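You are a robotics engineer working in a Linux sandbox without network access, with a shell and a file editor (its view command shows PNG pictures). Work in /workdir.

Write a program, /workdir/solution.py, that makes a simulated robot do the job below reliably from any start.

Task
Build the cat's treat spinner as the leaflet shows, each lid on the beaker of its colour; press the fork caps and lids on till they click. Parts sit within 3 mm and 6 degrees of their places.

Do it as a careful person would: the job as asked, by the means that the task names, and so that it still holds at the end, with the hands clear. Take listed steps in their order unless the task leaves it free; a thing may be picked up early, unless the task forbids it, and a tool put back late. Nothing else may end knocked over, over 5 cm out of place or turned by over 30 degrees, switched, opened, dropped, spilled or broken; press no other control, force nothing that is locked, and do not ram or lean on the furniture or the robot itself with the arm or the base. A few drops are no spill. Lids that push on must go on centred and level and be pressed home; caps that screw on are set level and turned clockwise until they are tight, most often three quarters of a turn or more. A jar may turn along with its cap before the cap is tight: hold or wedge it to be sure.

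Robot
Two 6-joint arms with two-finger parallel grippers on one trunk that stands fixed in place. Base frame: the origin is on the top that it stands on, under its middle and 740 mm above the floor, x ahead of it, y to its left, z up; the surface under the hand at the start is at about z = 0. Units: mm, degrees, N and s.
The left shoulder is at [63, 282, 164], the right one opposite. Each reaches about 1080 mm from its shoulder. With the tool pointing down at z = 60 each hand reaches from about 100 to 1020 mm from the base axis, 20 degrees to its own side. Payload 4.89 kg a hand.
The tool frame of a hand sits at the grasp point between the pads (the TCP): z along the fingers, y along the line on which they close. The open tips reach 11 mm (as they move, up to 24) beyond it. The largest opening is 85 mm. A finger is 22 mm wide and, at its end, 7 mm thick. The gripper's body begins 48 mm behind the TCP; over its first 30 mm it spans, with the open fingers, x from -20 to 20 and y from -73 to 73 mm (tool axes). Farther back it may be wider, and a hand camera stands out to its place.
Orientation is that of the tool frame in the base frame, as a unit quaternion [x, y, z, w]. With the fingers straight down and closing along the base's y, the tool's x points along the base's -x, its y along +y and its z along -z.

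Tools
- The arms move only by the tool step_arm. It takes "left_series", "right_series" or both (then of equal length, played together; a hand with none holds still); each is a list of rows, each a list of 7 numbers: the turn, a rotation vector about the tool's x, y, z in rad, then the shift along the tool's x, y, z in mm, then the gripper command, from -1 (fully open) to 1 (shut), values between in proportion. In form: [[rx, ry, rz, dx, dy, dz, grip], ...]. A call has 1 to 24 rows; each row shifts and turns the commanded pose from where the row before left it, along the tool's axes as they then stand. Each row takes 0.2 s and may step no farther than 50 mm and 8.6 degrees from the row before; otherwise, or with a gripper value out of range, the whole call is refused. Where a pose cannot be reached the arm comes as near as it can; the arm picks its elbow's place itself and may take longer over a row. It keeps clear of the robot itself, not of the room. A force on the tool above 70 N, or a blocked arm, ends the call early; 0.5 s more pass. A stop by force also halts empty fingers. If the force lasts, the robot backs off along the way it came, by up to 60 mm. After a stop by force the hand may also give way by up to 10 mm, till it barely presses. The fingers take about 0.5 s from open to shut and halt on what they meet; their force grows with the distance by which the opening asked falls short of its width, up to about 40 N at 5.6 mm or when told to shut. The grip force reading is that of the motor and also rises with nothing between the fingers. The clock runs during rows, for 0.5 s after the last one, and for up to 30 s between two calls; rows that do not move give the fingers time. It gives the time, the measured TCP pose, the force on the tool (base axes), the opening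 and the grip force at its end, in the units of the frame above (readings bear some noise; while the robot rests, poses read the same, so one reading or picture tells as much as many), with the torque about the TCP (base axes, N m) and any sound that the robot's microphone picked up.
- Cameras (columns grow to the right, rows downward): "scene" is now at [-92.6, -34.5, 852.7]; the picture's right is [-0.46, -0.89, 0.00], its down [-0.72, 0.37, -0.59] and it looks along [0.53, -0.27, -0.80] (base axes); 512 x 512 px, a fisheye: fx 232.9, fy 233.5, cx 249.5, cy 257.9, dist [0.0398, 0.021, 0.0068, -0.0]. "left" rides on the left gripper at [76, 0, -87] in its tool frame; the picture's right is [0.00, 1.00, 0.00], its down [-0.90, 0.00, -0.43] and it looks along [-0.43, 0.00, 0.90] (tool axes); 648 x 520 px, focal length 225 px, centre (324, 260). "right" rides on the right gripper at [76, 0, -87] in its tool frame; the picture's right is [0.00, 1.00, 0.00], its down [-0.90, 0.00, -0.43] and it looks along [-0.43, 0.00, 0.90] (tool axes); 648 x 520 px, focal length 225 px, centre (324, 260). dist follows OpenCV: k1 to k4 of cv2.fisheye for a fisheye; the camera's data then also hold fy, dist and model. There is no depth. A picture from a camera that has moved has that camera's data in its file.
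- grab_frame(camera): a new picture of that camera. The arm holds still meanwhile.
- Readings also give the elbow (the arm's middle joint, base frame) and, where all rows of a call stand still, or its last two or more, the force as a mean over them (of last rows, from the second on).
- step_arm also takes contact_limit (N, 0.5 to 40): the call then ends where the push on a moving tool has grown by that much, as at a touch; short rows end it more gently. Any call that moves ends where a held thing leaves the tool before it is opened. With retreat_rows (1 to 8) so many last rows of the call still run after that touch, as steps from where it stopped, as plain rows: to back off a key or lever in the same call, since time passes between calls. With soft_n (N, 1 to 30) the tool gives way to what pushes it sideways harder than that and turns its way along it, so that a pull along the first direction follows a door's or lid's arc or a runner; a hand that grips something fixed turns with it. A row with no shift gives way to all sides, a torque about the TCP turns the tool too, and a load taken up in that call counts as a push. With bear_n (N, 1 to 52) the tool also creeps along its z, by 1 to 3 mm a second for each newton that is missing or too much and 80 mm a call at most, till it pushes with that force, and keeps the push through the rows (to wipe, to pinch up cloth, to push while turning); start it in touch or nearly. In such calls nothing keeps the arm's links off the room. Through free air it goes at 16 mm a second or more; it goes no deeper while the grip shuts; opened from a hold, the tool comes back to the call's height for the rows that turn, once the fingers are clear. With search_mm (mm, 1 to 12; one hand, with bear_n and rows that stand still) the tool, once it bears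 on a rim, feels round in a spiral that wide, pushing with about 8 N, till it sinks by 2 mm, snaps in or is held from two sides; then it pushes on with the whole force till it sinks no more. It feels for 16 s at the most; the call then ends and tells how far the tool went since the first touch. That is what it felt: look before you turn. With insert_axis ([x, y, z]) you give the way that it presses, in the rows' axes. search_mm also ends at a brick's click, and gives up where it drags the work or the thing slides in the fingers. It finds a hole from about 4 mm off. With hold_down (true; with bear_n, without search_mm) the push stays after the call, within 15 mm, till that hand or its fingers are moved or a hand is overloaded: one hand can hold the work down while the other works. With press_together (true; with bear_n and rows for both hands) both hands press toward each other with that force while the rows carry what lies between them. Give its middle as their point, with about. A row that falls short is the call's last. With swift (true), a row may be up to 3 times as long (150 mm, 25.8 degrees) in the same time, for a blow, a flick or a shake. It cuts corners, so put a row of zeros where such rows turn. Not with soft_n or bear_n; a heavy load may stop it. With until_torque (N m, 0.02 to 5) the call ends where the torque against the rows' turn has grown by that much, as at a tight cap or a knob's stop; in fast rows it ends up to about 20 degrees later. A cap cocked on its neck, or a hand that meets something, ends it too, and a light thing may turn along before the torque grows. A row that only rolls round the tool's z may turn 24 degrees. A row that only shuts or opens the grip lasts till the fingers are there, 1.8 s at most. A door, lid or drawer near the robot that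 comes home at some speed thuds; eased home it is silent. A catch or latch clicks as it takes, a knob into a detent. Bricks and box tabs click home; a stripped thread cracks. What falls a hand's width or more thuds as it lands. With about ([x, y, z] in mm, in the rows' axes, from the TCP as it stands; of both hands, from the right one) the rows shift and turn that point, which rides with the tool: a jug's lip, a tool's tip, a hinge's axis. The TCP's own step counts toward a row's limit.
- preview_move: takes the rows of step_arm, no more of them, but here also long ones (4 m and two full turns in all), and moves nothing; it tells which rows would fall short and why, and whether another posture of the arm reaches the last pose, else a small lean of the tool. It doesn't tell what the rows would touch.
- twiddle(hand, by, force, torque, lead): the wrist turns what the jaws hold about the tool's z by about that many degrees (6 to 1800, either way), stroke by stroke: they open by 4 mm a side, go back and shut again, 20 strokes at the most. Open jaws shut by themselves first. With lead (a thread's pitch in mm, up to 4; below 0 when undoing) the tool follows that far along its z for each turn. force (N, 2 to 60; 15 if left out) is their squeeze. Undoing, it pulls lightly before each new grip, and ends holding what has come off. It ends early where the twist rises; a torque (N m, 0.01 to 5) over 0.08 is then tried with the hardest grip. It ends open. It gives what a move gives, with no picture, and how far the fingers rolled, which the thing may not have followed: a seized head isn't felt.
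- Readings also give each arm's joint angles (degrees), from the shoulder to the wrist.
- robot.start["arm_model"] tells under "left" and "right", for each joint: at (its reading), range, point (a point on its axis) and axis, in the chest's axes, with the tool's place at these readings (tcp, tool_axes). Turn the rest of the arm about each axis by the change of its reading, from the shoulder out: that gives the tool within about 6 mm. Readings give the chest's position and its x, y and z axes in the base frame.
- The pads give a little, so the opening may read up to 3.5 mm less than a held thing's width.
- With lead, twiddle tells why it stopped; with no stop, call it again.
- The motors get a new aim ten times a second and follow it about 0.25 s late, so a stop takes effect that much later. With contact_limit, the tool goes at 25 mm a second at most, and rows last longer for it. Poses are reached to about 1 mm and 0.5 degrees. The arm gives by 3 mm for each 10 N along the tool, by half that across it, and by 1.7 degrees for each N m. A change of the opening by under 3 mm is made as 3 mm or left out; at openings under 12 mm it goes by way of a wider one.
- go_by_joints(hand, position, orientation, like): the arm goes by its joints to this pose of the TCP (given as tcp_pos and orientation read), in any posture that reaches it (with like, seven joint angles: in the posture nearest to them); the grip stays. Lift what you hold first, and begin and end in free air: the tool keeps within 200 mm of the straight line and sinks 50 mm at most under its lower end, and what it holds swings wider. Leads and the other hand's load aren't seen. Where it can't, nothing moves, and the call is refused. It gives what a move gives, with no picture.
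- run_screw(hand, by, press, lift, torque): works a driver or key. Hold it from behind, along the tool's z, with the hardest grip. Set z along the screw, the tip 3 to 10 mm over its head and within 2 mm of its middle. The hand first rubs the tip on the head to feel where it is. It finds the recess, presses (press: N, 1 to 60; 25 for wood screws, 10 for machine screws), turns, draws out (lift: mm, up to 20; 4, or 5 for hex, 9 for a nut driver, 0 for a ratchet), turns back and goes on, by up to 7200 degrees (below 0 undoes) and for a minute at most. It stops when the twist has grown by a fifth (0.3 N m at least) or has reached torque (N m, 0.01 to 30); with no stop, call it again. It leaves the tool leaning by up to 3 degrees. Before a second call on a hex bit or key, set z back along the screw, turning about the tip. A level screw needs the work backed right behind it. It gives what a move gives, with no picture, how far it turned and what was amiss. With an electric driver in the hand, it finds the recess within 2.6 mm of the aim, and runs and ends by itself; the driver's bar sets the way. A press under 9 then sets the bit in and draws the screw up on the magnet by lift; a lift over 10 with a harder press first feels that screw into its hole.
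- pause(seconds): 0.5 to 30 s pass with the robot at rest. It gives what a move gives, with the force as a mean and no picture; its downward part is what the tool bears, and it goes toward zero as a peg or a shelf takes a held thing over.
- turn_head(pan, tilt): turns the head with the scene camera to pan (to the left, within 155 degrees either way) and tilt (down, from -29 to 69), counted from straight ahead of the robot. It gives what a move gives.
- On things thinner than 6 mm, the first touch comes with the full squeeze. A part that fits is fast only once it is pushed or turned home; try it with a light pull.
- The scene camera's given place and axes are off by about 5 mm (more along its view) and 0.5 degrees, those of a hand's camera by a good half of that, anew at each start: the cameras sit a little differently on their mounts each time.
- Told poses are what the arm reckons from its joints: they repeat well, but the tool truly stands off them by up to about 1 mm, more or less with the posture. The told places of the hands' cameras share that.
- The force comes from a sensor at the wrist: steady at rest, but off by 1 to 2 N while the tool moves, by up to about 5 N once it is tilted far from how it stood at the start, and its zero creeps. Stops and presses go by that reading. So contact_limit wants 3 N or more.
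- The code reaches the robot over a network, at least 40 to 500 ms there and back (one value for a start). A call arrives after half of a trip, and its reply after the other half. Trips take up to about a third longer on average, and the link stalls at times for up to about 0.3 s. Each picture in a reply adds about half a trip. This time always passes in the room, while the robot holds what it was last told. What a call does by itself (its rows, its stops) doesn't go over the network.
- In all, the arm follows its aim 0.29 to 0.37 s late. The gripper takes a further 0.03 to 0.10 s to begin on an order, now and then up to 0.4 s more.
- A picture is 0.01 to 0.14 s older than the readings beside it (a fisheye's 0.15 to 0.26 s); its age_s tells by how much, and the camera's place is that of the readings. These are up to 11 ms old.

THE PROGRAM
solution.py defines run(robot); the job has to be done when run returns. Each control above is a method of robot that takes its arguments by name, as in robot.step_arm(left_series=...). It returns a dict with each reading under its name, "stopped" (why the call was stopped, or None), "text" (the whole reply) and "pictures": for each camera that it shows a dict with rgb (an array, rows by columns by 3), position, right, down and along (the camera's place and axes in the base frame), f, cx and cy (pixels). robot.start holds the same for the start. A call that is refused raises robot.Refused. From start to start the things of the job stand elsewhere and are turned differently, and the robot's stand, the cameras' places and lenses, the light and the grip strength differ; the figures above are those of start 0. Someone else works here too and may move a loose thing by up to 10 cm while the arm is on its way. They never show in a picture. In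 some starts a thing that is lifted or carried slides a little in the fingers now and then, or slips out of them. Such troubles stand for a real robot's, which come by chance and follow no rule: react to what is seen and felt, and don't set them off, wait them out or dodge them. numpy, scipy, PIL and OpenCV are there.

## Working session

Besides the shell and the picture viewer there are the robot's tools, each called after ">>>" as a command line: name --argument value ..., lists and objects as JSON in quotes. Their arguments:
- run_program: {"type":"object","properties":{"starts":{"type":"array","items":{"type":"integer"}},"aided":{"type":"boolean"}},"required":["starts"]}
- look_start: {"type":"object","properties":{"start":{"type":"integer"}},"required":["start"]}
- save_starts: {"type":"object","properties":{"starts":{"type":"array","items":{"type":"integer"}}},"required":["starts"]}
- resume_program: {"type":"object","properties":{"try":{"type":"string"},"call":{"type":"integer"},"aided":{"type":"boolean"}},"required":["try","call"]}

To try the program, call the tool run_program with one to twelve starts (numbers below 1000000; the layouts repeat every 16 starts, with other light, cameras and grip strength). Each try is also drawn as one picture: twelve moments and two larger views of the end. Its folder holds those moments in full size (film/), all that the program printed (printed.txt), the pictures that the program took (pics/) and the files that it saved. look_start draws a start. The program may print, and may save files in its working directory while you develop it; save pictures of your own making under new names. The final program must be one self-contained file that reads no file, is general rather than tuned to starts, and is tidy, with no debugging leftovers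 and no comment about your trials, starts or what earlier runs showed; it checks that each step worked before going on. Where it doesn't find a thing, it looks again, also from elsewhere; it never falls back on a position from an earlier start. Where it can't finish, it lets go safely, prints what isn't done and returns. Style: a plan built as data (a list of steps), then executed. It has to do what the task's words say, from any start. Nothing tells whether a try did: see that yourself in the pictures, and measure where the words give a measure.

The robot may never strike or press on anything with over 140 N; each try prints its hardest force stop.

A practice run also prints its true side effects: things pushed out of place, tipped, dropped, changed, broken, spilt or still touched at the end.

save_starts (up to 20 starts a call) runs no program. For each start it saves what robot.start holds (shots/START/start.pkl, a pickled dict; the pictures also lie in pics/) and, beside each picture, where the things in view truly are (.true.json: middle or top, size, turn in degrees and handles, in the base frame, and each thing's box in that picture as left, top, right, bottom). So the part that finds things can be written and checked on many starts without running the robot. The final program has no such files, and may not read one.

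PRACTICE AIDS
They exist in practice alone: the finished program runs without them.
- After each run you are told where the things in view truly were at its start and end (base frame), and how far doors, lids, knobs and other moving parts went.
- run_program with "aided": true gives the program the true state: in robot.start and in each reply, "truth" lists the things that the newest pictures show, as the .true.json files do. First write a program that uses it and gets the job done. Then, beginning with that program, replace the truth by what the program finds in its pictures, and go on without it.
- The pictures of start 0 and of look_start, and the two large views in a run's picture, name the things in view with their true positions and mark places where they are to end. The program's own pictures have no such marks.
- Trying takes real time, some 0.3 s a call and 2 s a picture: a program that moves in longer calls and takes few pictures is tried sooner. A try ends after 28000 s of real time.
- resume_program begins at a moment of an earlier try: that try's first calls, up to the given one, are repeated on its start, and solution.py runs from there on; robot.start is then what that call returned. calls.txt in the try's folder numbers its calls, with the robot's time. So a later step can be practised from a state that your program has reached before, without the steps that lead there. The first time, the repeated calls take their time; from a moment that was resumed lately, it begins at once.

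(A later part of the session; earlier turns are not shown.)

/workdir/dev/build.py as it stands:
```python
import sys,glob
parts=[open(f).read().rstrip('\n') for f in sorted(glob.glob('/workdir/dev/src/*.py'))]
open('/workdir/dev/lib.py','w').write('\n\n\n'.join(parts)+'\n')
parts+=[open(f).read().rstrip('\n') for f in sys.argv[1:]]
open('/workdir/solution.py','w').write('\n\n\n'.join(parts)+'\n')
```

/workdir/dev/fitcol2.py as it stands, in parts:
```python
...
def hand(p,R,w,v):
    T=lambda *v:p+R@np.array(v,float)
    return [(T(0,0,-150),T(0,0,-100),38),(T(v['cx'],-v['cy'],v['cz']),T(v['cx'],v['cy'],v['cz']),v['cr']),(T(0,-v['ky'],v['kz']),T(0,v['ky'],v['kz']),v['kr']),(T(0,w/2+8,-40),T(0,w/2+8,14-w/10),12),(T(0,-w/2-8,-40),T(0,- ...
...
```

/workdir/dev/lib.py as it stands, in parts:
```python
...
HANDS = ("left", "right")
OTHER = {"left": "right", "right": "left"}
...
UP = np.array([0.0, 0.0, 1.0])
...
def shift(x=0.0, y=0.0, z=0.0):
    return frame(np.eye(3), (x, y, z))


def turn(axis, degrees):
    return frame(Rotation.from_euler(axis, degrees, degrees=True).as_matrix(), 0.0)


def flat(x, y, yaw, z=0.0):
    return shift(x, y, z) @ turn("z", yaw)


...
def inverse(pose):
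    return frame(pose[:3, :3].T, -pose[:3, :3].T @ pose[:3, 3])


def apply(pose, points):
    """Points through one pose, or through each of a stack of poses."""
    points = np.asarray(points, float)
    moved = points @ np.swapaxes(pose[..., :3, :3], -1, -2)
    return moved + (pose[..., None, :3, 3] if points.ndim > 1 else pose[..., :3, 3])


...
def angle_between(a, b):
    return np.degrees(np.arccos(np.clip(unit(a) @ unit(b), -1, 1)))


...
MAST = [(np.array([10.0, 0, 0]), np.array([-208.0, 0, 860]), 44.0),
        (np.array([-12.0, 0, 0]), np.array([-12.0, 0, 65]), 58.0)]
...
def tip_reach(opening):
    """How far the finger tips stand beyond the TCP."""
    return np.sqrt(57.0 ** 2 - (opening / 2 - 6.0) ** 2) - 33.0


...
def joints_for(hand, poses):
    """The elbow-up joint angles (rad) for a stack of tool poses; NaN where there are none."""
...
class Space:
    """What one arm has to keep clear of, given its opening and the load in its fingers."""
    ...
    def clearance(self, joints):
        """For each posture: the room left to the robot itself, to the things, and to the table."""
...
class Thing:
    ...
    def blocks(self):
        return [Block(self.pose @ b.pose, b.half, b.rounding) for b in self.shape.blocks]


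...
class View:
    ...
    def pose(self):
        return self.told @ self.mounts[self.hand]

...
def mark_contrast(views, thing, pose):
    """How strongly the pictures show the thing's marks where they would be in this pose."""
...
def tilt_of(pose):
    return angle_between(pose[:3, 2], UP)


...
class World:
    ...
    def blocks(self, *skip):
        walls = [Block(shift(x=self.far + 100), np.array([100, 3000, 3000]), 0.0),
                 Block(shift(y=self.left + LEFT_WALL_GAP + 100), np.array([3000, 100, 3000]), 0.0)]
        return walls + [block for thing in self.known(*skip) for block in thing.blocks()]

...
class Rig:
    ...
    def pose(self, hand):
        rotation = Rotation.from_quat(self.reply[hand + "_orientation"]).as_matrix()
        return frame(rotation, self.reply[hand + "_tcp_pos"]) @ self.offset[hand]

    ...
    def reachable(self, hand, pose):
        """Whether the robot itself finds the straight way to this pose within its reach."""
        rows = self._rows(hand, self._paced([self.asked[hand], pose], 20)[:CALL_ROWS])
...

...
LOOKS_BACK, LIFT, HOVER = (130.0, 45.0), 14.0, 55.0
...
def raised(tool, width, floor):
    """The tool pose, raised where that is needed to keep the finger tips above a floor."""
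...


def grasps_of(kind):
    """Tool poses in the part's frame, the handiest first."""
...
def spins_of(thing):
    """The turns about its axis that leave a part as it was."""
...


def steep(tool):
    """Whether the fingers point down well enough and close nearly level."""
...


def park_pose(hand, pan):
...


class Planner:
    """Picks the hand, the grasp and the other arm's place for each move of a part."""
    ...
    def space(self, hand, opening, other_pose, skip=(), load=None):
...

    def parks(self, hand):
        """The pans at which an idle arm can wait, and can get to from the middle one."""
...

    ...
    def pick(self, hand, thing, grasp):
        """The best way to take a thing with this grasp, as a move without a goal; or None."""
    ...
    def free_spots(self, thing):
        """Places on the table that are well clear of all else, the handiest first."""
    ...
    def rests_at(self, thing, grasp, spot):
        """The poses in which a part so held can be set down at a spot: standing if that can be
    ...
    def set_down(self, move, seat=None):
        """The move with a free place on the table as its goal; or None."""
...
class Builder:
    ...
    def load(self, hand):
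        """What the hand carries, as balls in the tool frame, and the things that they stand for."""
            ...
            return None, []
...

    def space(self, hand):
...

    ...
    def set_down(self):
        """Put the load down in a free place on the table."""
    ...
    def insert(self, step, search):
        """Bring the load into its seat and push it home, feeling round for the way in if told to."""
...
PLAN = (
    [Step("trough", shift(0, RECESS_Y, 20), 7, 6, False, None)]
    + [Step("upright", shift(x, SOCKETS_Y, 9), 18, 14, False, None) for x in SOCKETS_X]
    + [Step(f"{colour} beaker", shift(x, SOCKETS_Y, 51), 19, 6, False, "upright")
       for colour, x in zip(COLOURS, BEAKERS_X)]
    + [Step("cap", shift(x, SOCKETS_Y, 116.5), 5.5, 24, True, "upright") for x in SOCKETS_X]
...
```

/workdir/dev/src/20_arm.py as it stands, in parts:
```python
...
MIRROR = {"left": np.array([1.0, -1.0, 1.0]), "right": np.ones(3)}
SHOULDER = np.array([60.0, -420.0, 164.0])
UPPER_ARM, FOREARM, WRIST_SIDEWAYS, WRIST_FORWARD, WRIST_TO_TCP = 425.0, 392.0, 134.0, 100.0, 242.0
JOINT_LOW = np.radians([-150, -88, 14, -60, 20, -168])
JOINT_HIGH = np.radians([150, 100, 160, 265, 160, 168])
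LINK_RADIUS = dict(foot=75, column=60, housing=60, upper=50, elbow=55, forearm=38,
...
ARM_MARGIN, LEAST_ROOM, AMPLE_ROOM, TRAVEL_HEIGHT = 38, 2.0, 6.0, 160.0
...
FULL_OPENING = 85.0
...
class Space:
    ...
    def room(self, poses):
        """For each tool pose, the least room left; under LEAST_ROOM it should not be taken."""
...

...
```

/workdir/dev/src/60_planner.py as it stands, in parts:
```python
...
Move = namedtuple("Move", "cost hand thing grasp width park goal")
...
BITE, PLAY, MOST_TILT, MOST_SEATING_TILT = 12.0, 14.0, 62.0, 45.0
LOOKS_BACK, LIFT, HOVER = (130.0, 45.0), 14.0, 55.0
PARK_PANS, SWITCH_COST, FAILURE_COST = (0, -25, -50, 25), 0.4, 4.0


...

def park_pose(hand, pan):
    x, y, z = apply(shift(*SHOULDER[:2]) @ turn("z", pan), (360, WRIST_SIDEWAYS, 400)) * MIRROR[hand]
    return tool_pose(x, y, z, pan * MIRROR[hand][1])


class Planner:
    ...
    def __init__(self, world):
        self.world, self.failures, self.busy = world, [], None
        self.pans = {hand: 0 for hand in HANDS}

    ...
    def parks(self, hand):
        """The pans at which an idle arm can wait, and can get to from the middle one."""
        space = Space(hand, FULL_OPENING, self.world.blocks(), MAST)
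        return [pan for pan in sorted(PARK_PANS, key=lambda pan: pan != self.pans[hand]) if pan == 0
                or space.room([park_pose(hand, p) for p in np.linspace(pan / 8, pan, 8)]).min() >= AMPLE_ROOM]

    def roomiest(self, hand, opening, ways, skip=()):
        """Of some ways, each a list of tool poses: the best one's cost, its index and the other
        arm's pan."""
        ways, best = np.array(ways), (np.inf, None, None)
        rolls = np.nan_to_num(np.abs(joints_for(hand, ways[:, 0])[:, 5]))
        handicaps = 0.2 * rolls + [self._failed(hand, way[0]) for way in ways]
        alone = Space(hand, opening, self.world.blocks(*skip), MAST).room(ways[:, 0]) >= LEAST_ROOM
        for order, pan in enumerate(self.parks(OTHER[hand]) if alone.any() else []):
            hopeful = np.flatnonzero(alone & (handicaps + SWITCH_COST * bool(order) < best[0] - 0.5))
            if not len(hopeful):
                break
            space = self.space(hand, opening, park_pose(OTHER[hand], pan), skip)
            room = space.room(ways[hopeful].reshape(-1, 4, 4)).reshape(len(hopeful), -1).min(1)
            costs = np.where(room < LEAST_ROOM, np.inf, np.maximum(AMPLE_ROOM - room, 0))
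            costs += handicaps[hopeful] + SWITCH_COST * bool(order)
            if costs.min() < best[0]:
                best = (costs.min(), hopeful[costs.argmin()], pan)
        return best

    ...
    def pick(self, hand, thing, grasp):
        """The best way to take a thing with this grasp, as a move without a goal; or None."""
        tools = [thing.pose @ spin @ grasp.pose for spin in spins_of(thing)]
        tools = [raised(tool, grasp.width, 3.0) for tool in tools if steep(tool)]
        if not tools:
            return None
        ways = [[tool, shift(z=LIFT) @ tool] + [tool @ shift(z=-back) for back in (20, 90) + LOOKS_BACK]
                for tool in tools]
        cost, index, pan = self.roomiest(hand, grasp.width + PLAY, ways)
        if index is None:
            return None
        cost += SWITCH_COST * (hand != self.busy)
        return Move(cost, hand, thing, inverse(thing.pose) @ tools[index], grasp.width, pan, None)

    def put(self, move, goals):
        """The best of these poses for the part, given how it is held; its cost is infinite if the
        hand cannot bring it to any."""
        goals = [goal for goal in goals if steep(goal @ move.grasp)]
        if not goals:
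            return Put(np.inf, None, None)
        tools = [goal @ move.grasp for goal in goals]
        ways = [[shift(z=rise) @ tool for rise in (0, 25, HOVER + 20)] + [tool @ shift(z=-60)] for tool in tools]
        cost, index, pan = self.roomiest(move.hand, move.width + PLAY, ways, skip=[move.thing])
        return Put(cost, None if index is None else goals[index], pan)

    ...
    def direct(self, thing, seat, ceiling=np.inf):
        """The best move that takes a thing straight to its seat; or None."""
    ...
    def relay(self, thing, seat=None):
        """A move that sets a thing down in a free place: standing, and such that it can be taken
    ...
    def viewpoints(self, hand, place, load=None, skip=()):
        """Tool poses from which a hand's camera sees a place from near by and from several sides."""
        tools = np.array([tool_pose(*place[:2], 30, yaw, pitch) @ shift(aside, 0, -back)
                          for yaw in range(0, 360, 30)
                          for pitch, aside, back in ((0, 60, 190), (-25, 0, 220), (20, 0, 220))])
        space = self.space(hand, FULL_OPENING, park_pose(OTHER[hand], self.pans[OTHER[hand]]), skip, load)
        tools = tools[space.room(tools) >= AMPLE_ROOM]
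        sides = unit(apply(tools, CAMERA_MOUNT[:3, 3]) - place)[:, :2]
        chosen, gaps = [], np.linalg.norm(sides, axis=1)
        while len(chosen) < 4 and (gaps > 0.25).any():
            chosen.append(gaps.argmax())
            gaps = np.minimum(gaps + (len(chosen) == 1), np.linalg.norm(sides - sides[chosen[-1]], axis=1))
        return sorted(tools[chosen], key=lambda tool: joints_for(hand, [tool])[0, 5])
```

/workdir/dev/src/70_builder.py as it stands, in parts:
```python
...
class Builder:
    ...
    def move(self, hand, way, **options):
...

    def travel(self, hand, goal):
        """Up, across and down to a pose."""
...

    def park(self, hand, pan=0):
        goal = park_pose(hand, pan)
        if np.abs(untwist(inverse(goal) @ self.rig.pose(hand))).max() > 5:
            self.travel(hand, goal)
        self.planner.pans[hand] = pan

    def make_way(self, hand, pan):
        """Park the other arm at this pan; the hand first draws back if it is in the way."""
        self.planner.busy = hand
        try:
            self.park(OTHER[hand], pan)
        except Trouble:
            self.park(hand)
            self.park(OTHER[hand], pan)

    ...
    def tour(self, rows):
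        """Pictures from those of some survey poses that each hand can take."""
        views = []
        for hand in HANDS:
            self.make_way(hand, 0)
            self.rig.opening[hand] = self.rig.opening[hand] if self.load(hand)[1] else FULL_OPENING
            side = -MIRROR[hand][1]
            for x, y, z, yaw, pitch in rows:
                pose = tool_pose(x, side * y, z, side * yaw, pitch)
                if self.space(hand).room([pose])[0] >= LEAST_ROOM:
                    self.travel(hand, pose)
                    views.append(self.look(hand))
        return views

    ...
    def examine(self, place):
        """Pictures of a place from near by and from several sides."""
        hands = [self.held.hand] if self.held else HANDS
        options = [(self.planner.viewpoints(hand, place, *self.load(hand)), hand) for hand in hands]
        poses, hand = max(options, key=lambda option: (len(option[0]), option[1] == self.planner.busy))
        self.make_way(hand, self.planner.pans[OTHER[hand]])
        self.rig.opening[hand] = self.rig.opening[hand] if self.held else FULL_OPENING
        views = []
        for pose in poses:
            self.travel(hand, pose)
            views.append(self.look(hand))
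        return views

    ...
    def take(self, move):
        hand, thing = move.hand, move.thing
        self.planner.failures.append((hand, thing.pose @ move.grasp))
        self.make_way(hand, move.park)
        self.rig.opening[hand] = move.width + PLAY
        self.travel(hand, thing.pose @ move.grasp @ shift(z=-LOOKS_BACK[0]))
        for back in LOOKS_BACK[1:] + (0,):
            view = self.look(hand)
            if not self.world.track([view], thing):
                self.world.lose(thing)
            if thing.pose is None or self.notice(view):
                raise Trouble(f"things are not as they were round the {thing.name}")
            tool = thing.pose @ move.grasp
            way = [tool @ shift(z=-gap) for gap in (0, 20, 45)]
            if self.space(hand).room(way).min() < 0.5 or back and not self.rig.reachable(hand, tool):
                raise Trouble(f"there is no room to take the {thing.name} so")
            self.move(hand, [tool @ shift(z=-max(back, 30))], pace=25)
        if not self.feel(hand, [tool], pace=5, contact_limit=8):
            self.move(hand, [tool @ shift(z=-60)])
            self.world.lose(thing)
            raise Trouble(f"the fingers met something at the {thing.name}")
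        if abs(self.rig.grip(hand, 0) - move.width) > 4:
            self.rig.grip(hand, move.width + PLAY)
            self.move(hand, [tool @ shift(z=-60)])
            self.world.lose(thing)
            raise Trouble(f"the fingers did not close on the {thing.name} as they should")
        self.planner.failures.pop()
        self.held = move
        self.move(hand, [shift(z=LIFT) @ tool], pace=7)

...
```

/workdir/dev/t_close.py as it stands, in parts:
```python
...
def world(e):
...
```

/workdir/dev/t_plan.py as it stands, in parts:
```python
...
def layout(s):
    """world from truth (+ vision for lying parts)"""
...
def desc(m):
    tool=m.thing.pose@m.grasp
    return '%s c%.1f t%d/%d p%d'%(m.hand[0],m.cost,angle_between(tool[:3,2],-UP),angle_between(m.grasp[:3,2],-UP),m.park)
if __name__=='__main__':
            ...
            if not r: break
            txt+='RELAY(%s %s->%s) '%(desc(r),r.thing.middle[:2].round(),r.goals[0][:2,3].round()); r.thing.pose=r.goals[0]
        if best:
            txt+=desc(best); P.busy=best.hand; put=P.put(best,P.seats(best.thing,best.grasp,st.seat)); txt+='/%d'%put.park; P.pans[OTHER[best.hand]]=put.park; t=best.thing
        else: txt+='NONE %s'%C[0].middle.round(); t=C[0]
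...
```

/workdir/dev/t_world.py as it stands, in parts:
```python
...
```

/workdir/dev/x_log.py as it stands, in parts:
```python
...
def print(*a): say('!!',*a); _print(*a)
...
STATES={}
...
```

```bash
cd /workdir; python3 - <<'E'
import sys; sys.path.insert(0,'/workdir/dev')
from t_plan import *
W=layout(1); P=Planner(W); t=W.things[12]; t.pose=t.pose@shift(z=113)@turn('x',180)
t=W.things[11]; print(t.pose)
print(P.free_spots(t))
for g in grasps_of('upright'):
    for sp in spins_of(t):
        tool=t.pose@sp@g.pose
        if steep(tool):
            tool=raised(tool,g.width,3)
            S=Space('left',g.width+14,W.blocks(),MAST)
            print(g.width,(g.pose@shift(z=tip_reach(g.width)-12))[2,3].round(),round(angle_between(g.pose[:3,2],-UP)),round(angle_between(tool[:3,2],-UP)),np.array(S.clearance(joints_for('left',[tool]))).T.round(1),end='; ')
E
```

```text
[[  0.24  -0.63   0.74 170.18]
 [ -0.     0.76   0.65 197.15]
 [ -0.97  -0.16   0.18  10.72]
 [  0.     0.     0.     1.  ]]
[array([494., 266.,  10.]), array([524., 356.,  10.]), array([584., 296.,  10.]), array([434., 506.,  10.]), array([524., 446.,  10.]), array([614., 386.,  10.]), array([524., 536.,  10.]), array([464., 146.,  10.])]
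30 100.0 30 50 [[-99. -99. -99.]]; 30 100.0 30 50 [[22.8 -2.9 11. ]]; 30 56.0 30 50 [[-99. -99. -99.]]; 30 100.0 45 35 [[-99. -99. -99.]]; 30 56.0 30 50 [[-2.4  6.3  4.5]]; 30 19.0 30 50 [[-99. -99. -99.]]; 30 56.0 45 35 [[14.3  6.3  4.8]]; 30 19.0 30 50 [[-17.3   5.2   4.5]]; 30 100.0 45 35 [[-1.  -2.6 11.4]]; 30 100.0 60 21 [[ 2.8 -1.5 12.4]]; 30 19.0 45 35 [[-4.4  5.2  4.8]]; 30 56.0 45 35 [[-19.1   6.3   4.8]]; 30 56.0 60 21 [[-99. -99. -99.]]; 30 100.0 75 10 [[-99. -99. -99.]]; 30 19.0 45 35 [[-25.    5.2   4.8]]; 30 19.0 60 21 [[-99. -99. -99.]]; 30 100.0 60 21 [[-13.1  -1.5  12.4]]; 30 56.0 75 10 [[-99. -99. -99.]]; 30 56.0 60 21 [[-99. -99. -99.]]; 30 100.0 90 14 [[-99. -99. -99.]]; 30 14.0 75 10 [[-99. -99. -99.]]; 30 19.0 60 21 [[-99. -99. -99.]]; 30 56.0 90 14 [[-99. -99. -99.]]; 30 100.0 75 10 [[-99. -99. -99.]]; 30 100.0 105 27 [[-99. -99. -99.]]; 30 14.0 90 14 [[-99. -99. -99.]]; 30 56.0 75 10 [[-99. -99. -99.]]; 30 56.0 105 27 [[-99. -99. -99.]]; 30 14.0 75 10 [[-99. -99. -99.]]; 30 100.0 90 14 [[-99. -99. -99.]]; 30 100.0 120 42 [[-99. -99. -99.]]; 30 14.0 105 27 [[-99. -99. -99.]]; 30 56.0 90 14 [[-99. -99. -99.]]; 30 56.0 120 42 [[-99. -99. -99.]]; 30 14.0 90 14 [[-99. -99. -99.]]; 30 14.0 120 42 [[20.4 -3.6  4.7]]; 30 100.0 135 56 [[-99. -99. -99.]]; 30 100.0 105 27 [[-99. -99. -99.]]; 30 56.0 135 56 [[-1.1  6.   4.2]]; 30 56.0 105 27 [[-99. -99. -99.]]; 30 14.0 135 56 [[ -4.9 -11.7   4.2]]; 30 14.0 105 27 [[-99. -99. -99.]]; 30 100.0 120 42 [[-99. -99. -99.]]; 30 56.0 120 42 [[-99. -99. -99.]]; 30 14.0 120 42 [[20.4 -3.6  4.7]]; 30 100.0 135 56 [[-99. -99. -99.]]; 30 56.0 135 56 [[23.2  6.  -7.3]]; 30 14.0 135 56 [[  0.5 -11.7  -7.3]]; 
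```

```bash
cd /workdir; python3 - <<'E'
import sys; sys.path.insert(0,'/workdir/dev')
from t_plan import *
W=layout(1); P=Planner(W); t=W.things[12]; t.pose=t.pose@shift(z=113)@turn('x',180)
t=W.things[11]; print(P.parks('left'),P.parks('right'))
for g in grasps_of('upright'):
  for h in HANDS:
    m=P.pick(h,t,g)
    if m: print(desc(m),round(g.cost,1),P.set_down(m) is not None,len(P.rests_at(t,m.grasp,np.array([494,266,0]))))
g=[g for g in grasps_of('upright') if g.width==30 and abs((g.pose@shift(z=tip_reach(g.width)-12))[2,3]-56)<1 and 40<angle_between(g.pose[:3,2],-UP)<50]
for gg in g:
  for sp in spins_of(t):
    tool=t.pose@sp@gg.pose
    if steep(tool):
      tool=raised(tool,30,3)
      ways=[tool, shift(z=LIFT) @ tool] + [tool @ shift(z=-back) for back in (20, 90) + LOOKS_BACK]
      for h in HANDS:
        for pan in (0,25): print(h,pan,np.array(P.space(h,44,park_pose(OTHER[h],pan)).clearance(joints_for(h,ways)))[0].round(1))
E
```

```text
[0, -25, -50, 25] [0, -25, -50, 25]
left 0 [ 14.3  20.9  23.8 -99.  -99.  -99. ]
left 25 [ 14.3  20.9  23.8 -99.  -99.  -99. ]
right 0 [ 16.4   3.4  -2.3 -57.2 -99.  -24.8]
right 25 [-38.2 -45.6 -47.3 -59.5 -99.  -56.6]
left 0 [-19.1 -19.8 -19.    8.3  23.5 -13.5]
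left 25 [-19.1 -19.8 -19.    8.3  23.5 -13.5]
right 0 [ 13.1   3.4  -2.3 -57.2 -99.  -24.8]
right 25 [-38.2 -45.6 -47.3 -59.5 -99.  -56.6]
```

```bash
cd /workdir; python3 - <<'E'
import sys; sys.path.insert(0,'/workdir/dev')
from t_plan import *
S=pickle.load(open('shots/0/start.pkl','rb'))
for h in HANDS: print([j['range'] for j in S['arm_model'][h]['joints']] if 'joints' in S['arm_model'][h] else S['arm_model'][h])
W=layout(1); P=Planner(W); t=W.things[11]
g=[g for g in grasps_of('upright') if g.width==30 and abs((g.pose@shift(z=tip_reach(g.width)-12))[2,3]-56)<1 and 40<angle_between(g.pose[:3,2],-UP)<50]
for gg in g:
  for sp in spins_of(t):
    tool=t.pose@sp@gg.pose
    if steep(tool):
      ways=[tool, shift(z=LIFT) @ tool] + [tool @ shift(z=-back) for back in (20, 45,90,130)]
      print(np.degrees(joints_for('left',ways)).round())
E
```

```text
{'at': [-1.4, 14.23, 0.0, 85.86, 100.07, 90.01, -1.43], 'range': [[-170.0, 170.0], [-95.0, 112.0], [0.0, 0.0], [2.0, 164.0], [-66.0, 273.0], [-170.0, 170.0], [-175.0, 175.0]], 'point': [[60.0, 420.0, 0.0], [63.4, 282.0, 0.0], [63.4, 282.0, 0.0], [164.6, 415.6, 412.0], [550.5, 425.0, 343.3], [553.6, 298.1, 343.3], [653.5, 300.5, 243.3]], 'axis': [[0.0, 0.0, -1.0], [-0.0245, 0.9997, 0.0], [0.0, 0.0, 0.0], [-0.0245, 0.9997, 0.0], [0.0245, -0.9997, 0.0], [0.9997, 0.0245, -0.0004], [0.0004, -0.0001, 1.0]], 'slides': [False, False, False, False, False, False, False], 'tcp': [653.4, 300.5, 101.2], 'tool_axes': [[-1.0, 0.0005, 0.0004], [0.0005, 1.0, 0.0001], [-0.0004, 0.0001, -1.0]]}
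{'at': [2.79, 15.6, 0.0, 81.98, 97.53, 90.04, 2.86], 'range': [[-170.0, 170.0], [-95.0, 112.0], [0.0, 0.0], [2.0, 164.0], [-66.0, 273.0], [-170.0, 170.0], [-175.0, 175.0]], 'point': [[60.0, -420.0, 0.0], [53.3, -282.2, 0.0], [53.3, -282.2, 0.0], [173.8, -407.4, 409.4], [561.9, -388.5, 357.7], [555.7, -261.7, 357.7], [655.5, -256.9, 257.6]], 'axis': [[0.0, 0.0, 1.0], [-0.0487, 0.9988, 0.0], [0.0, 0.0, 0.0], [-0.0487, 0.9988, 0.0], [0.0487, -0.9988, 0.0], [-0.9988, -0.0487, 0.0007], [-0.0007, -0.0008, -1.0]], 'slides': [False, False, False, False, False, False, False], 'tcp': [655.4, -257.0, 115.6], 'tool_axes': [[-1.0, 0.0012, 0.0007], [0.0012, 1.0, -0.0008], [-0.0007, -0.0008, -1.0]]}
[[ -16.  -20.  157.  107.   70. -165.]
 [ -16.  -23.  155.  103.   70. -165.]
 [ -18.  -22.  154.  102.   71. -166.]
 [ -20.  -24.  151.   96.   72. -168.]
 [ -23.  -26.  146.   87.   74. -171.]
 [ -26.  -27.  140.   81.   75. -173.]]
[[-16. -20. 157. 107.  70.  15.]
 [-16. -23. 155. 103.  70.  15.]
 [-18. -22. 154. 102.  71.  14.]
 [-20. -24. 151.  96.  72.  12.]
 [-23. -26. 146.  87.  74.   9.]
 [-26. -27. 140.  81.  75.   7.]]
```

```bash
cd /workdir; python3 - <<'E'
p='dev/src/20_arm.py'; s=open(p).read()
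s=s.replace("[-150, -88, 14, -60, 20, -168]","[-150, -88, 14, -60, 20, -173]").replace("[150, 100, 160, 265, 160, 168]","[150, 100, 161, 265, 160, 173]")
open(p,'w').write(s)
p='dev/src/60_planner.py'; s=open(p).read()
s=s.replace('''LOOKS_BACK, LIFT, HOVER = (130.0, 45.0), 14.0, 55.0
PARK_PANS, SWITCH_COST, FAILURE_COST = (0, -25, -50, 25), 0.4, 4.0
''','''FAR_LOOKS, NEAR_LOOK, LIFT, HOVER = (130.0, 75.0), 45.0, 14.0, 55.0
SWITCH_COST, FAILURE_COST = 0.4, 4.0
# Where an idle hand may wait: the arm's turn toward the middle, the hand's reach and its height.
PARKS = [(0, 360, 400), (-25, 360, 400), (-50, 360, 400), (25, 360, 400), (0, 230, 580)]
HOME = PARKS[0]
''')
s=s.replace('''def park_pose(hand, pan):
    x, y, z = apply(shift(*SHOULDER[:2]) @ turn("z", pan), (360, WRIST_SIDEWAYS, 400)) * MIRROR[hand]
''','''def park_pose(hand, park):
    pan, reach, height = park
    x, y, z = apply(flat(*SHOULDER[:2], pan), (reach, WRIST_SIDEWAYS, height)) * MIRROR[hand]
''')
s=s.replace("self.pans = {hand: 0 for hand in HANDS}","self.parked = {hand: HOME for hand in HANDS}")
a=s.index('        """The pans at which'); b=s.index("    def roomiest")
s=s[:a]+'''        """The places where an idle arm can wait, and can get to from home; its present one first."""
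        space = Space(hand, FULL_OPENING, self.world.blocks(), MAST)
        return [park for park in sorted(PARKS, key=lambda park: park != self.parked[hand]) if park == HOME
                or space.room([park_pose(hand, p) for p in np.linspace(HOME, park, 9)[1:]]).min() >= AMPLE_ROOM]

'''+s[b:]
s=s.replace("arm's pan.","arm's place.").replace("for order, pan in","for order, park in").replace("park_pose(OTHER[hand], pan)","park_pose(OTHER[hand], park)").replace("costs.argmin()], pan)","costs.argmin()], park)")
a=s.index("        if not tools:\n"); b=s.index("    def put(self")
s=s[:a]+'''        for extra, far in enumerate(FAR_LOOKS if tools else ()):
            ways = [[tool, shift(z=LIFT) @ tool] + [tool @ shift(z=-back) for back in np.linspace(20, far, 4)]
                    for tool in tools]
            cost, index, park = self.roomiest(hand, grasp.width + PLAY, ways)
            if index is not None:
                cost += 3 * extra + SWITCH_COST * (hand != self.busy)
                return Move(cost, hand, thing, inverse(thing.pose) @ tools[index], grasp.width, park, None)
        return None

'''+s[b:]
s=s.replace("cost, index, pan = self.roomiest(move","cost, index, park = self.roomiest(move").replace("goals[index], pan)","goals[index], park)")
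s=s.replace("self.pans[OTHER[hand]]","self.parked[OTHER[hand]]")
open(p,'w').write(s)
p='dev/src/70_builder.py'; s=open(p).read()
s=s.replace("def park(self, hand, pan=0):\n        goal = park_pose(hand, pan)","def park(self, hand, park=HOME):\n        goal = park_pose(hand, park)").replace("self.planner.pans[hand] = pan","self.planner.parked[hand] = park")
s=s.replace("def make_way(self, hand, pan):","def make_way(self, hand, park):").replace("Park the other arm at this pan;","Park the other arm there;").replace("self.park(OTHER[hand], pan)","self.park(OTHER[hand], park)")
s=s.replace("self.make_way(hand, 0)","self.make_way(hand, HOME)").replace("self.planner.pans[OTHER[hand]]","self.planner.parked[OTHER[hand]]")
s=s.replace('''        self.travel(hand, thing.pose @ move.grasp @ shift(z=-LOOKS_BACK[0]))
        for back in LOOKS_BACK[1:] + (0,):
''','''        looks = [thing.pose @ move.grasp @ shift(z=-back) for back in FAR_LOOKS]
        self.travel(hand, looks[int(self.space(hand).room(looks)[0] < LEAST_ROOM)])
        for back in (NEAR_LOOK, 25):
''')
s=s.replace("or back and not self.rig.reachable(hand, tool):","or back == NEAR_LOOK and not self.rig.reachable(hand, tool):").replace("shift(z=-max(back, 30))","shift(z=-back)")
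open(p,'w').write(s)
for p in('dev/x_log.py','dev/t_plan.py'):
    s=open(p).read(); s=s.replace('planner.pans','planner.parked').replace('P.pans','P.parked').replace("p%d'%(m.hand[0]","p%d'%(m.hand[0]").replace(",m.park)",",PARKS.index(m.park))").replace("'/%d'%put.park","'/%d'%PARKS.index(put.park)").replace("r.goals[0]","r.goal"); open(p,'w').write(s)
E
python3 dev/build.py dev/x_log.py;  python3 - <<'E'
import sys; sys.path.insert(0,'/workdir/dev')
from t_plan import *
W=layout(1); P=Planner(W); t=W.things[12]; t.pose=t.pose@shift(z=113)@turn('x',180)
for t in W.things[11:13]:
    t0=time.time(); m=P.direct(t,PLAN[1].seat); r=P.relay(t); print(m and desc(m), r and (desc(r),r.goal[:3,3],tilt_of(r.goal)),time.time()-t0)
    t.pose=r.goal
E
```

```text
None ('r c9.1 t21/59 p4', array([494., 266.,   0.]), np.float64(0.0)) 2.3488283157348633
l c7.0 t44/45 p0 ('l c5.7 t59/29 p0', array([524., 386.,   0.]), np.float64(0.0)) 0.8957729339599609
```

>>> run_program --starts '[0]' --aided true

```text
start 0: the program crashed; ended at 8 s after 5 calls; force stops 0; side effects: none; picture: runs/014_start0/film.png
truly, at the start (base frame, mm): spinner base middle [291.0, -66.0, 14.0], turned -89.0 degrees; treat trough middle [119.0, 198.0, 11.0], turned -25.0 degrees; upright middle [418.0, 67.0, 57.0], turned 41.0 degrees; upright middle [138.0, 38.0, 57.0], turned 168.0 degrees; upright middle [288.0, 281.0, 57.0], turned -159.0 degrees; upright middle [412.0, 353.0, 57.0], turned -90.0 degrees; red beaker middle [479.0, -146.0, 40.0], turned -104.0 degrees; yellow beaker middle [410.0, -460.0, 40.0], turned -51.0 degrees; blue beaker middle [345.0, -327.0, 40.0], turned -115.0 degrees; fork cap middle [448.0, 203.0, 9.0], turned -128.0 degrees; fork cap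 middle [354.0, 194.0, 9.0], turned 160.0 degrees; fork cap middle [645.0, 190.0, 9.0], turned -85.0 degrees; fork cap middle [313.0, 334.0, 9.0], turned 164.0 degrees; red lid middle [440.0, -269.0, 8.0], turned 72.0 degrees; leaflet middle [644.0, -100.0, 133.0], turned -90.0 degrees
truly, at the end (base frame, mm): spinner base middle [291.0, -66.0, 14.0], turned -89.0 degrees; treat trough middle [119.0, 198.0, 11.0], turned -25.0 degrees; upright middle [418.0, 67.0, 57.0], turned 41.0 degrees; upright middle [138.0, 38.0, 57.0], turned 168.0 degrees; upright middle [288.0, 281.0, 57.0], turned -159.0 degrees; upright middle [412.0, 353.0, 57.0], turned -90.0 degrees; red beaker middle [479.0, -146.0, 40.0], turned -104.0 degrees; yellow beaker middle [410.0, -460.0, 40.0], turned -51.0 degrees; blue beaker middle [345.0, -327.0, 40.0], turned -115.0 degrees; fork cap middle [448.0, 203.0, 9.0], turned -128.0 degrees; fork cap middle [354.0, 194.0, 9.0], turned 160.0 degrees; fork cap middle [645.0, 190.0, 9.0], turned -85.0 degrees; fork cap middle [313.0, 334.0, 9.0], turned 164.0 degrees; red lid middle [440.0, -269.0, 8.0], turned 72.0 degrees; yellow lid middle [149.0, -287.0, 8.0], turned 90.0 degrees; blue lid middle [219.0, -389.0, 8.0], turned -44.0 degrees
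ilder.survey()
    ~~~~~~~~~~~~~~^^
  File "solution.py", line 1773, in survey
    s.tag='survey'; _B.survey(s); T=[x for e in LOG for x in e['truth'] or []]
                    ~~~~~~~~~^^^
  File "solution.py", line 1467, in survey
    views = self.tour(HIGH_VIEWS)
  File "solution.py", line 1460, in tour
    views.append(self.look(hand))
                 ~~~~~~~~~^^^^^^
  File "solution.py", line 1767, in look
    LOG.append(dict(cam=hand,name=s.tag,call=s.spy.n,pic=p,poses={h:s.rig.pose(h) for h in HANDS},opening={h:s.rig.width(h) for h in HANDS},truth=s.rig.reply.get('truth'),state=st))
                                                                    ~~~~~~~~~~^^^
  File "solution.py", line 1069, in pose
    rotation = Rotation.from_quat(self.reply[hand + "_orientation"]).as_matrix()
                                  ~~~~~~~~~~^^^^^^^^^^^^^^^^^^^^^^^
KeyError: 'left_orientation'

Traceback (most recent call last):
  File "solution.py", line 1804, in run
    say('END t=%d'%(time.time()-T0),'calls',BB.spy.n,'pics',len(LOG),'simtime',BB.rig.reply['time'])
                                                                               ~~~~~~~~~~~~^^^^^^^^
KeyError: 'time'
```

>>> run_program --starts '[0]' --aided true

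```text
start 0: the program ran to its end; ended at 29 s after 20 calls; force stops 0; side effects: none; picture: runs/015_start0/film.png
truly, at the start (base frame, mm): spinner base middle [291.0, -66.0, 14.0], turned -89.0 degrees; treat trough middle [119.0, 198.0, 11.0], turned -25.0 degrees; upright middle [418.0, 67.0, 57.0], turned 41.0 degrees; upright middle [138.0, 38.0, 57.0], turned 168.0 degrees; upright middle [288.0, 281.0, 57.0], turned -159.0 degrees; upright middle [412.0, 353.0, 57.0], turned -90.0 degrees; red beaker middle [479.0, -146.0, 40.0], turned -104.0 degrees; yellow beaker middle [410.0, -460.0, 40.0], turned -51.0 degrees; blue beaker middle [345.0, -327.0, 40.0], turned -115.0 degrees; fork cap middle [448.0, 203.0, 9.0], turned -128.0 degrees; fork cap middle [354.0, 194.0, 9.0], turned 160.0 degrees; fork cap middle [645.0, 190.0, 9.0], turned -85.0 degrees; fork cap middle [313.0, 334.0, 9.0], turned 164.0 degrees; red lid middle [440.0, -269.0, 8.0], turned 72.0 degrees; leaflet middle [644.0, -100.0, 133.0], turned -90.0 degrees
truly, at the end (base frame, mm): spinner base middle [291.0, -66.0, 14.0], turned -89.0 degrees; treat trough middle [119.0, 198.0, 11.0], turned -25.0 degrees; upright middle [418.0, 67.0, 57.0], turned 41.0 degrees; upright middle [138.0, 38.0, 57.0], turned 168.0 degrees; upright middle [288.0, 281.0, 57.0], turned -159.0 degrees; upright middle [412.0, 353.0, 57.0], turned -90.0 degrees; red beaker middle [479.0, -146.0, 40.0], turned -104.0 degrees; yellow beaker middle [410.0, -460.0, 40.0], turned -51.0 degrees; blue beaker middle [345.0, -327.0, 40.0], turned -115.0 degrees; fork cap middle [448.0, 203.0, 9.0], turned -128.0 degrees; fork cap middle [354.0, 194.0, 9.0], turned 160.0 degrees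; fork cap middle [645.0, 190.0, 9.0], turned -85.0 degrees; fork cap middle [313.0, 334.0, 9.0], turned 164.0 degrees; red lid middle [440.0, -269.0, 8.0], turned 72.0 degrees; yellow lid middle [149.0, -287.0, 8.0], turned 90.0 degrees; blue lid middle [219.0, -389.0, 8.0], turned -44.0 degrees
py", line 924, in search
    if lost and self._confirm(views, lost[0], pose, needed):
                ~~~~~~~~~~~~~^^^^^^^^^^^^^^^^^^^^^^^^^^^^^^
  File "solution.py", line 999, in _confirm
    if mark_contrast(views, thing, flipped) > mark_contrast(views, thing, thing.pose) + 0.1:
       ~~~~~~~~~~~~~^^^^^^^^^^^^^^^^^^^^^^^
  File "solution.py", line 778, in mark_contrast
    weights = np.maximum(dot(unit(sight), normals) - 0.3, 0) * view.sees(pixels).all(1)
                                                               ~~~~~~~~~^^^^^^^^
  File "solution.py", line 592, in sees
    return sample(self.clear, pixels, cv2.INTER_NEAREST) > 0
           ~~~~~~^^^^^^^^^^^^^^^^^^^^^^^^^^^^^^^^^^^^^^^
  File "solution.py", line 638, in sample
    places = np.clip(pixels, -1e4, 1e4).astype(np.float32).reshape(len(pixels), -1, 2)
ValueError: cannot reshape array of size 0 into shape (0,newaxis,2)
```

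```bash
cd /workdir; python3 - <<'E'
p='dev/src/46_world.py'; s=open(p).read()
s=s.replace('''        if mark_contrast(views, thing, flipped) > mark_contrast(views, thing, thing.pose) + 0.1:
''','''        if (len(thing.shape.marks)
                and mark_contrast(views, thing, flipped) > mark_contrast(views, thing, thing.pose) + 0.1):
''')
open(p,'w').write(s)
E
python3 dev/build.py dev/x_log.py; python3 dev/t_world.py 1
```

```text
1 774.0 646.0 28s bba:1.5/0(0.97) lle:(?)(0.85) ttr:2.6/0(0.84) rli:0.7/0(0.93) yli:1.6/0(0.83) bli:1.0/0(0.86) rbe:0.7/0(0.78) ybe:0.3/1(0.69) bbe:1.3/0(0.67) uup:0.7/-1(0.84) uup:1.1/0(0.82) uup:0.9/0/T79:80(0.85) uup:1.8/0/T89:90(0.65) cca:1.3/1(0.91) cca:1.0/0(0.90) cca:1.4/-1(0.86) cca:1.3/0(0.81)
```

>>> run_program --starts '[0]' --aided true

```text
start 0: the program ran to its end; ended at 604 s after 308 calls; force stops 0; side effects: ts cap3 is still touched; picture: runs/016_start0/film.png
truly, at the start (base frame, mm): spinner base middle [291.0, -66.0, 14.0], turned -89.0 degrees; treat trough middle [119.0, 198.0, 11.0], turned -25.0 degrees; upright middle [418.0, 67.0, 57.0], turned 41.0 degrees; upright middle [138.0, 38.0, 57.0], turned 168.0 degrees; upright middle [288.0, 281.0, 57.0], turned -159.0 degrees; upright middle [412.0, 353.0, 57.0], turned -90.0 degrees; red beaker middle [479.0, -146.0, 40.0], turned -104.0 degrees; yellow beaker middle [410.0, -460.0, 40.0], turned -51.0 degrees; blue beaker middle [345.0, -327.0, 40.0], turned -115.0 degrees; fork cap middle [448.0, 203.0, 9.0], turned -128.0 degrees; fork cap middle [354.0, 194.0, 9.0], turned 160.0 degrees; fork cap middle [645.0, 190.0, 9.0], turned -85.0 degrees; fork cap middle [313.0, 334.0, 9.0], turned 164.0 degrees; red lid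 middle [440.0, -269.0, 8.0], turned 72.0 degrees; leaflet middle [644.0, -100.0, 133.0], turned -90.0 degrees
truly, at the end (base frame, mm): spinner base middle [291.0, -66.0, 14.0], turned -89.0 degrees; treat trough middle [245.0, -65.0, 35.0], turned 91.0 degrees; upright middle [322.0, -109.0, 66.0], turned -89.0 degrees; upright middle [320.0, -22.0, 66.0], turned 91.0 degrees; upright middle [318.0, 63.0, 66.0], turned 92.0 degrees; upright middle [324.0, -194.0, 66.0], turned 91.0 degrees; red beaker middle [319.0, 20.0, 91.0], turned -89.0 degrees; yellow beaker middle [321.0, -67.0, 91.0], turned 91.0 degrees; blue beaker middle [323.0, -152.0, 91.0], turned -89.0 degrees; fork cap middle [318.0, 63.0, 125.0], turned -88.0 degrees; fork cap middle [385.0, 173.0, 12.0], turned -139.0 degrees; fork cap middle [645.0, 190.0, 9.0], turned -85.0 degrees; fork cap middle [319.0, -31.0, 615.0], turned 91.0 degrees; red lid middle [440.0, -269.0, 8.0], turned 72.0 degrees; blue lid middle [219.0, -389.0, 8.0], turned -44.0 degrees
trough: things are not as they were round the trough
cap: the cap is not in the fingers
cap: the left arm did not get to [-2.540000e+03 -1.482950e+05  9.431065e+06]
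cap: the cap cannot be brought there as it is held
cap: the cap cannot be brought there as it is held
cap: the cap cannot be brought there as it is held
cap: the cap cannot be brought there as it is held
cap: the cap cannot be brought there as it is held
cap: the cap cannot be brought there as it is held
cap: the cap cannot be brought there as it is held
cap: the cap cannot be brought there as it is held
Stopped: the cap could not be built in. Not built in: cap, cap, cap, red lid, yellow lid, blue lid.
While drawing back: there is no place to set the cap down
```

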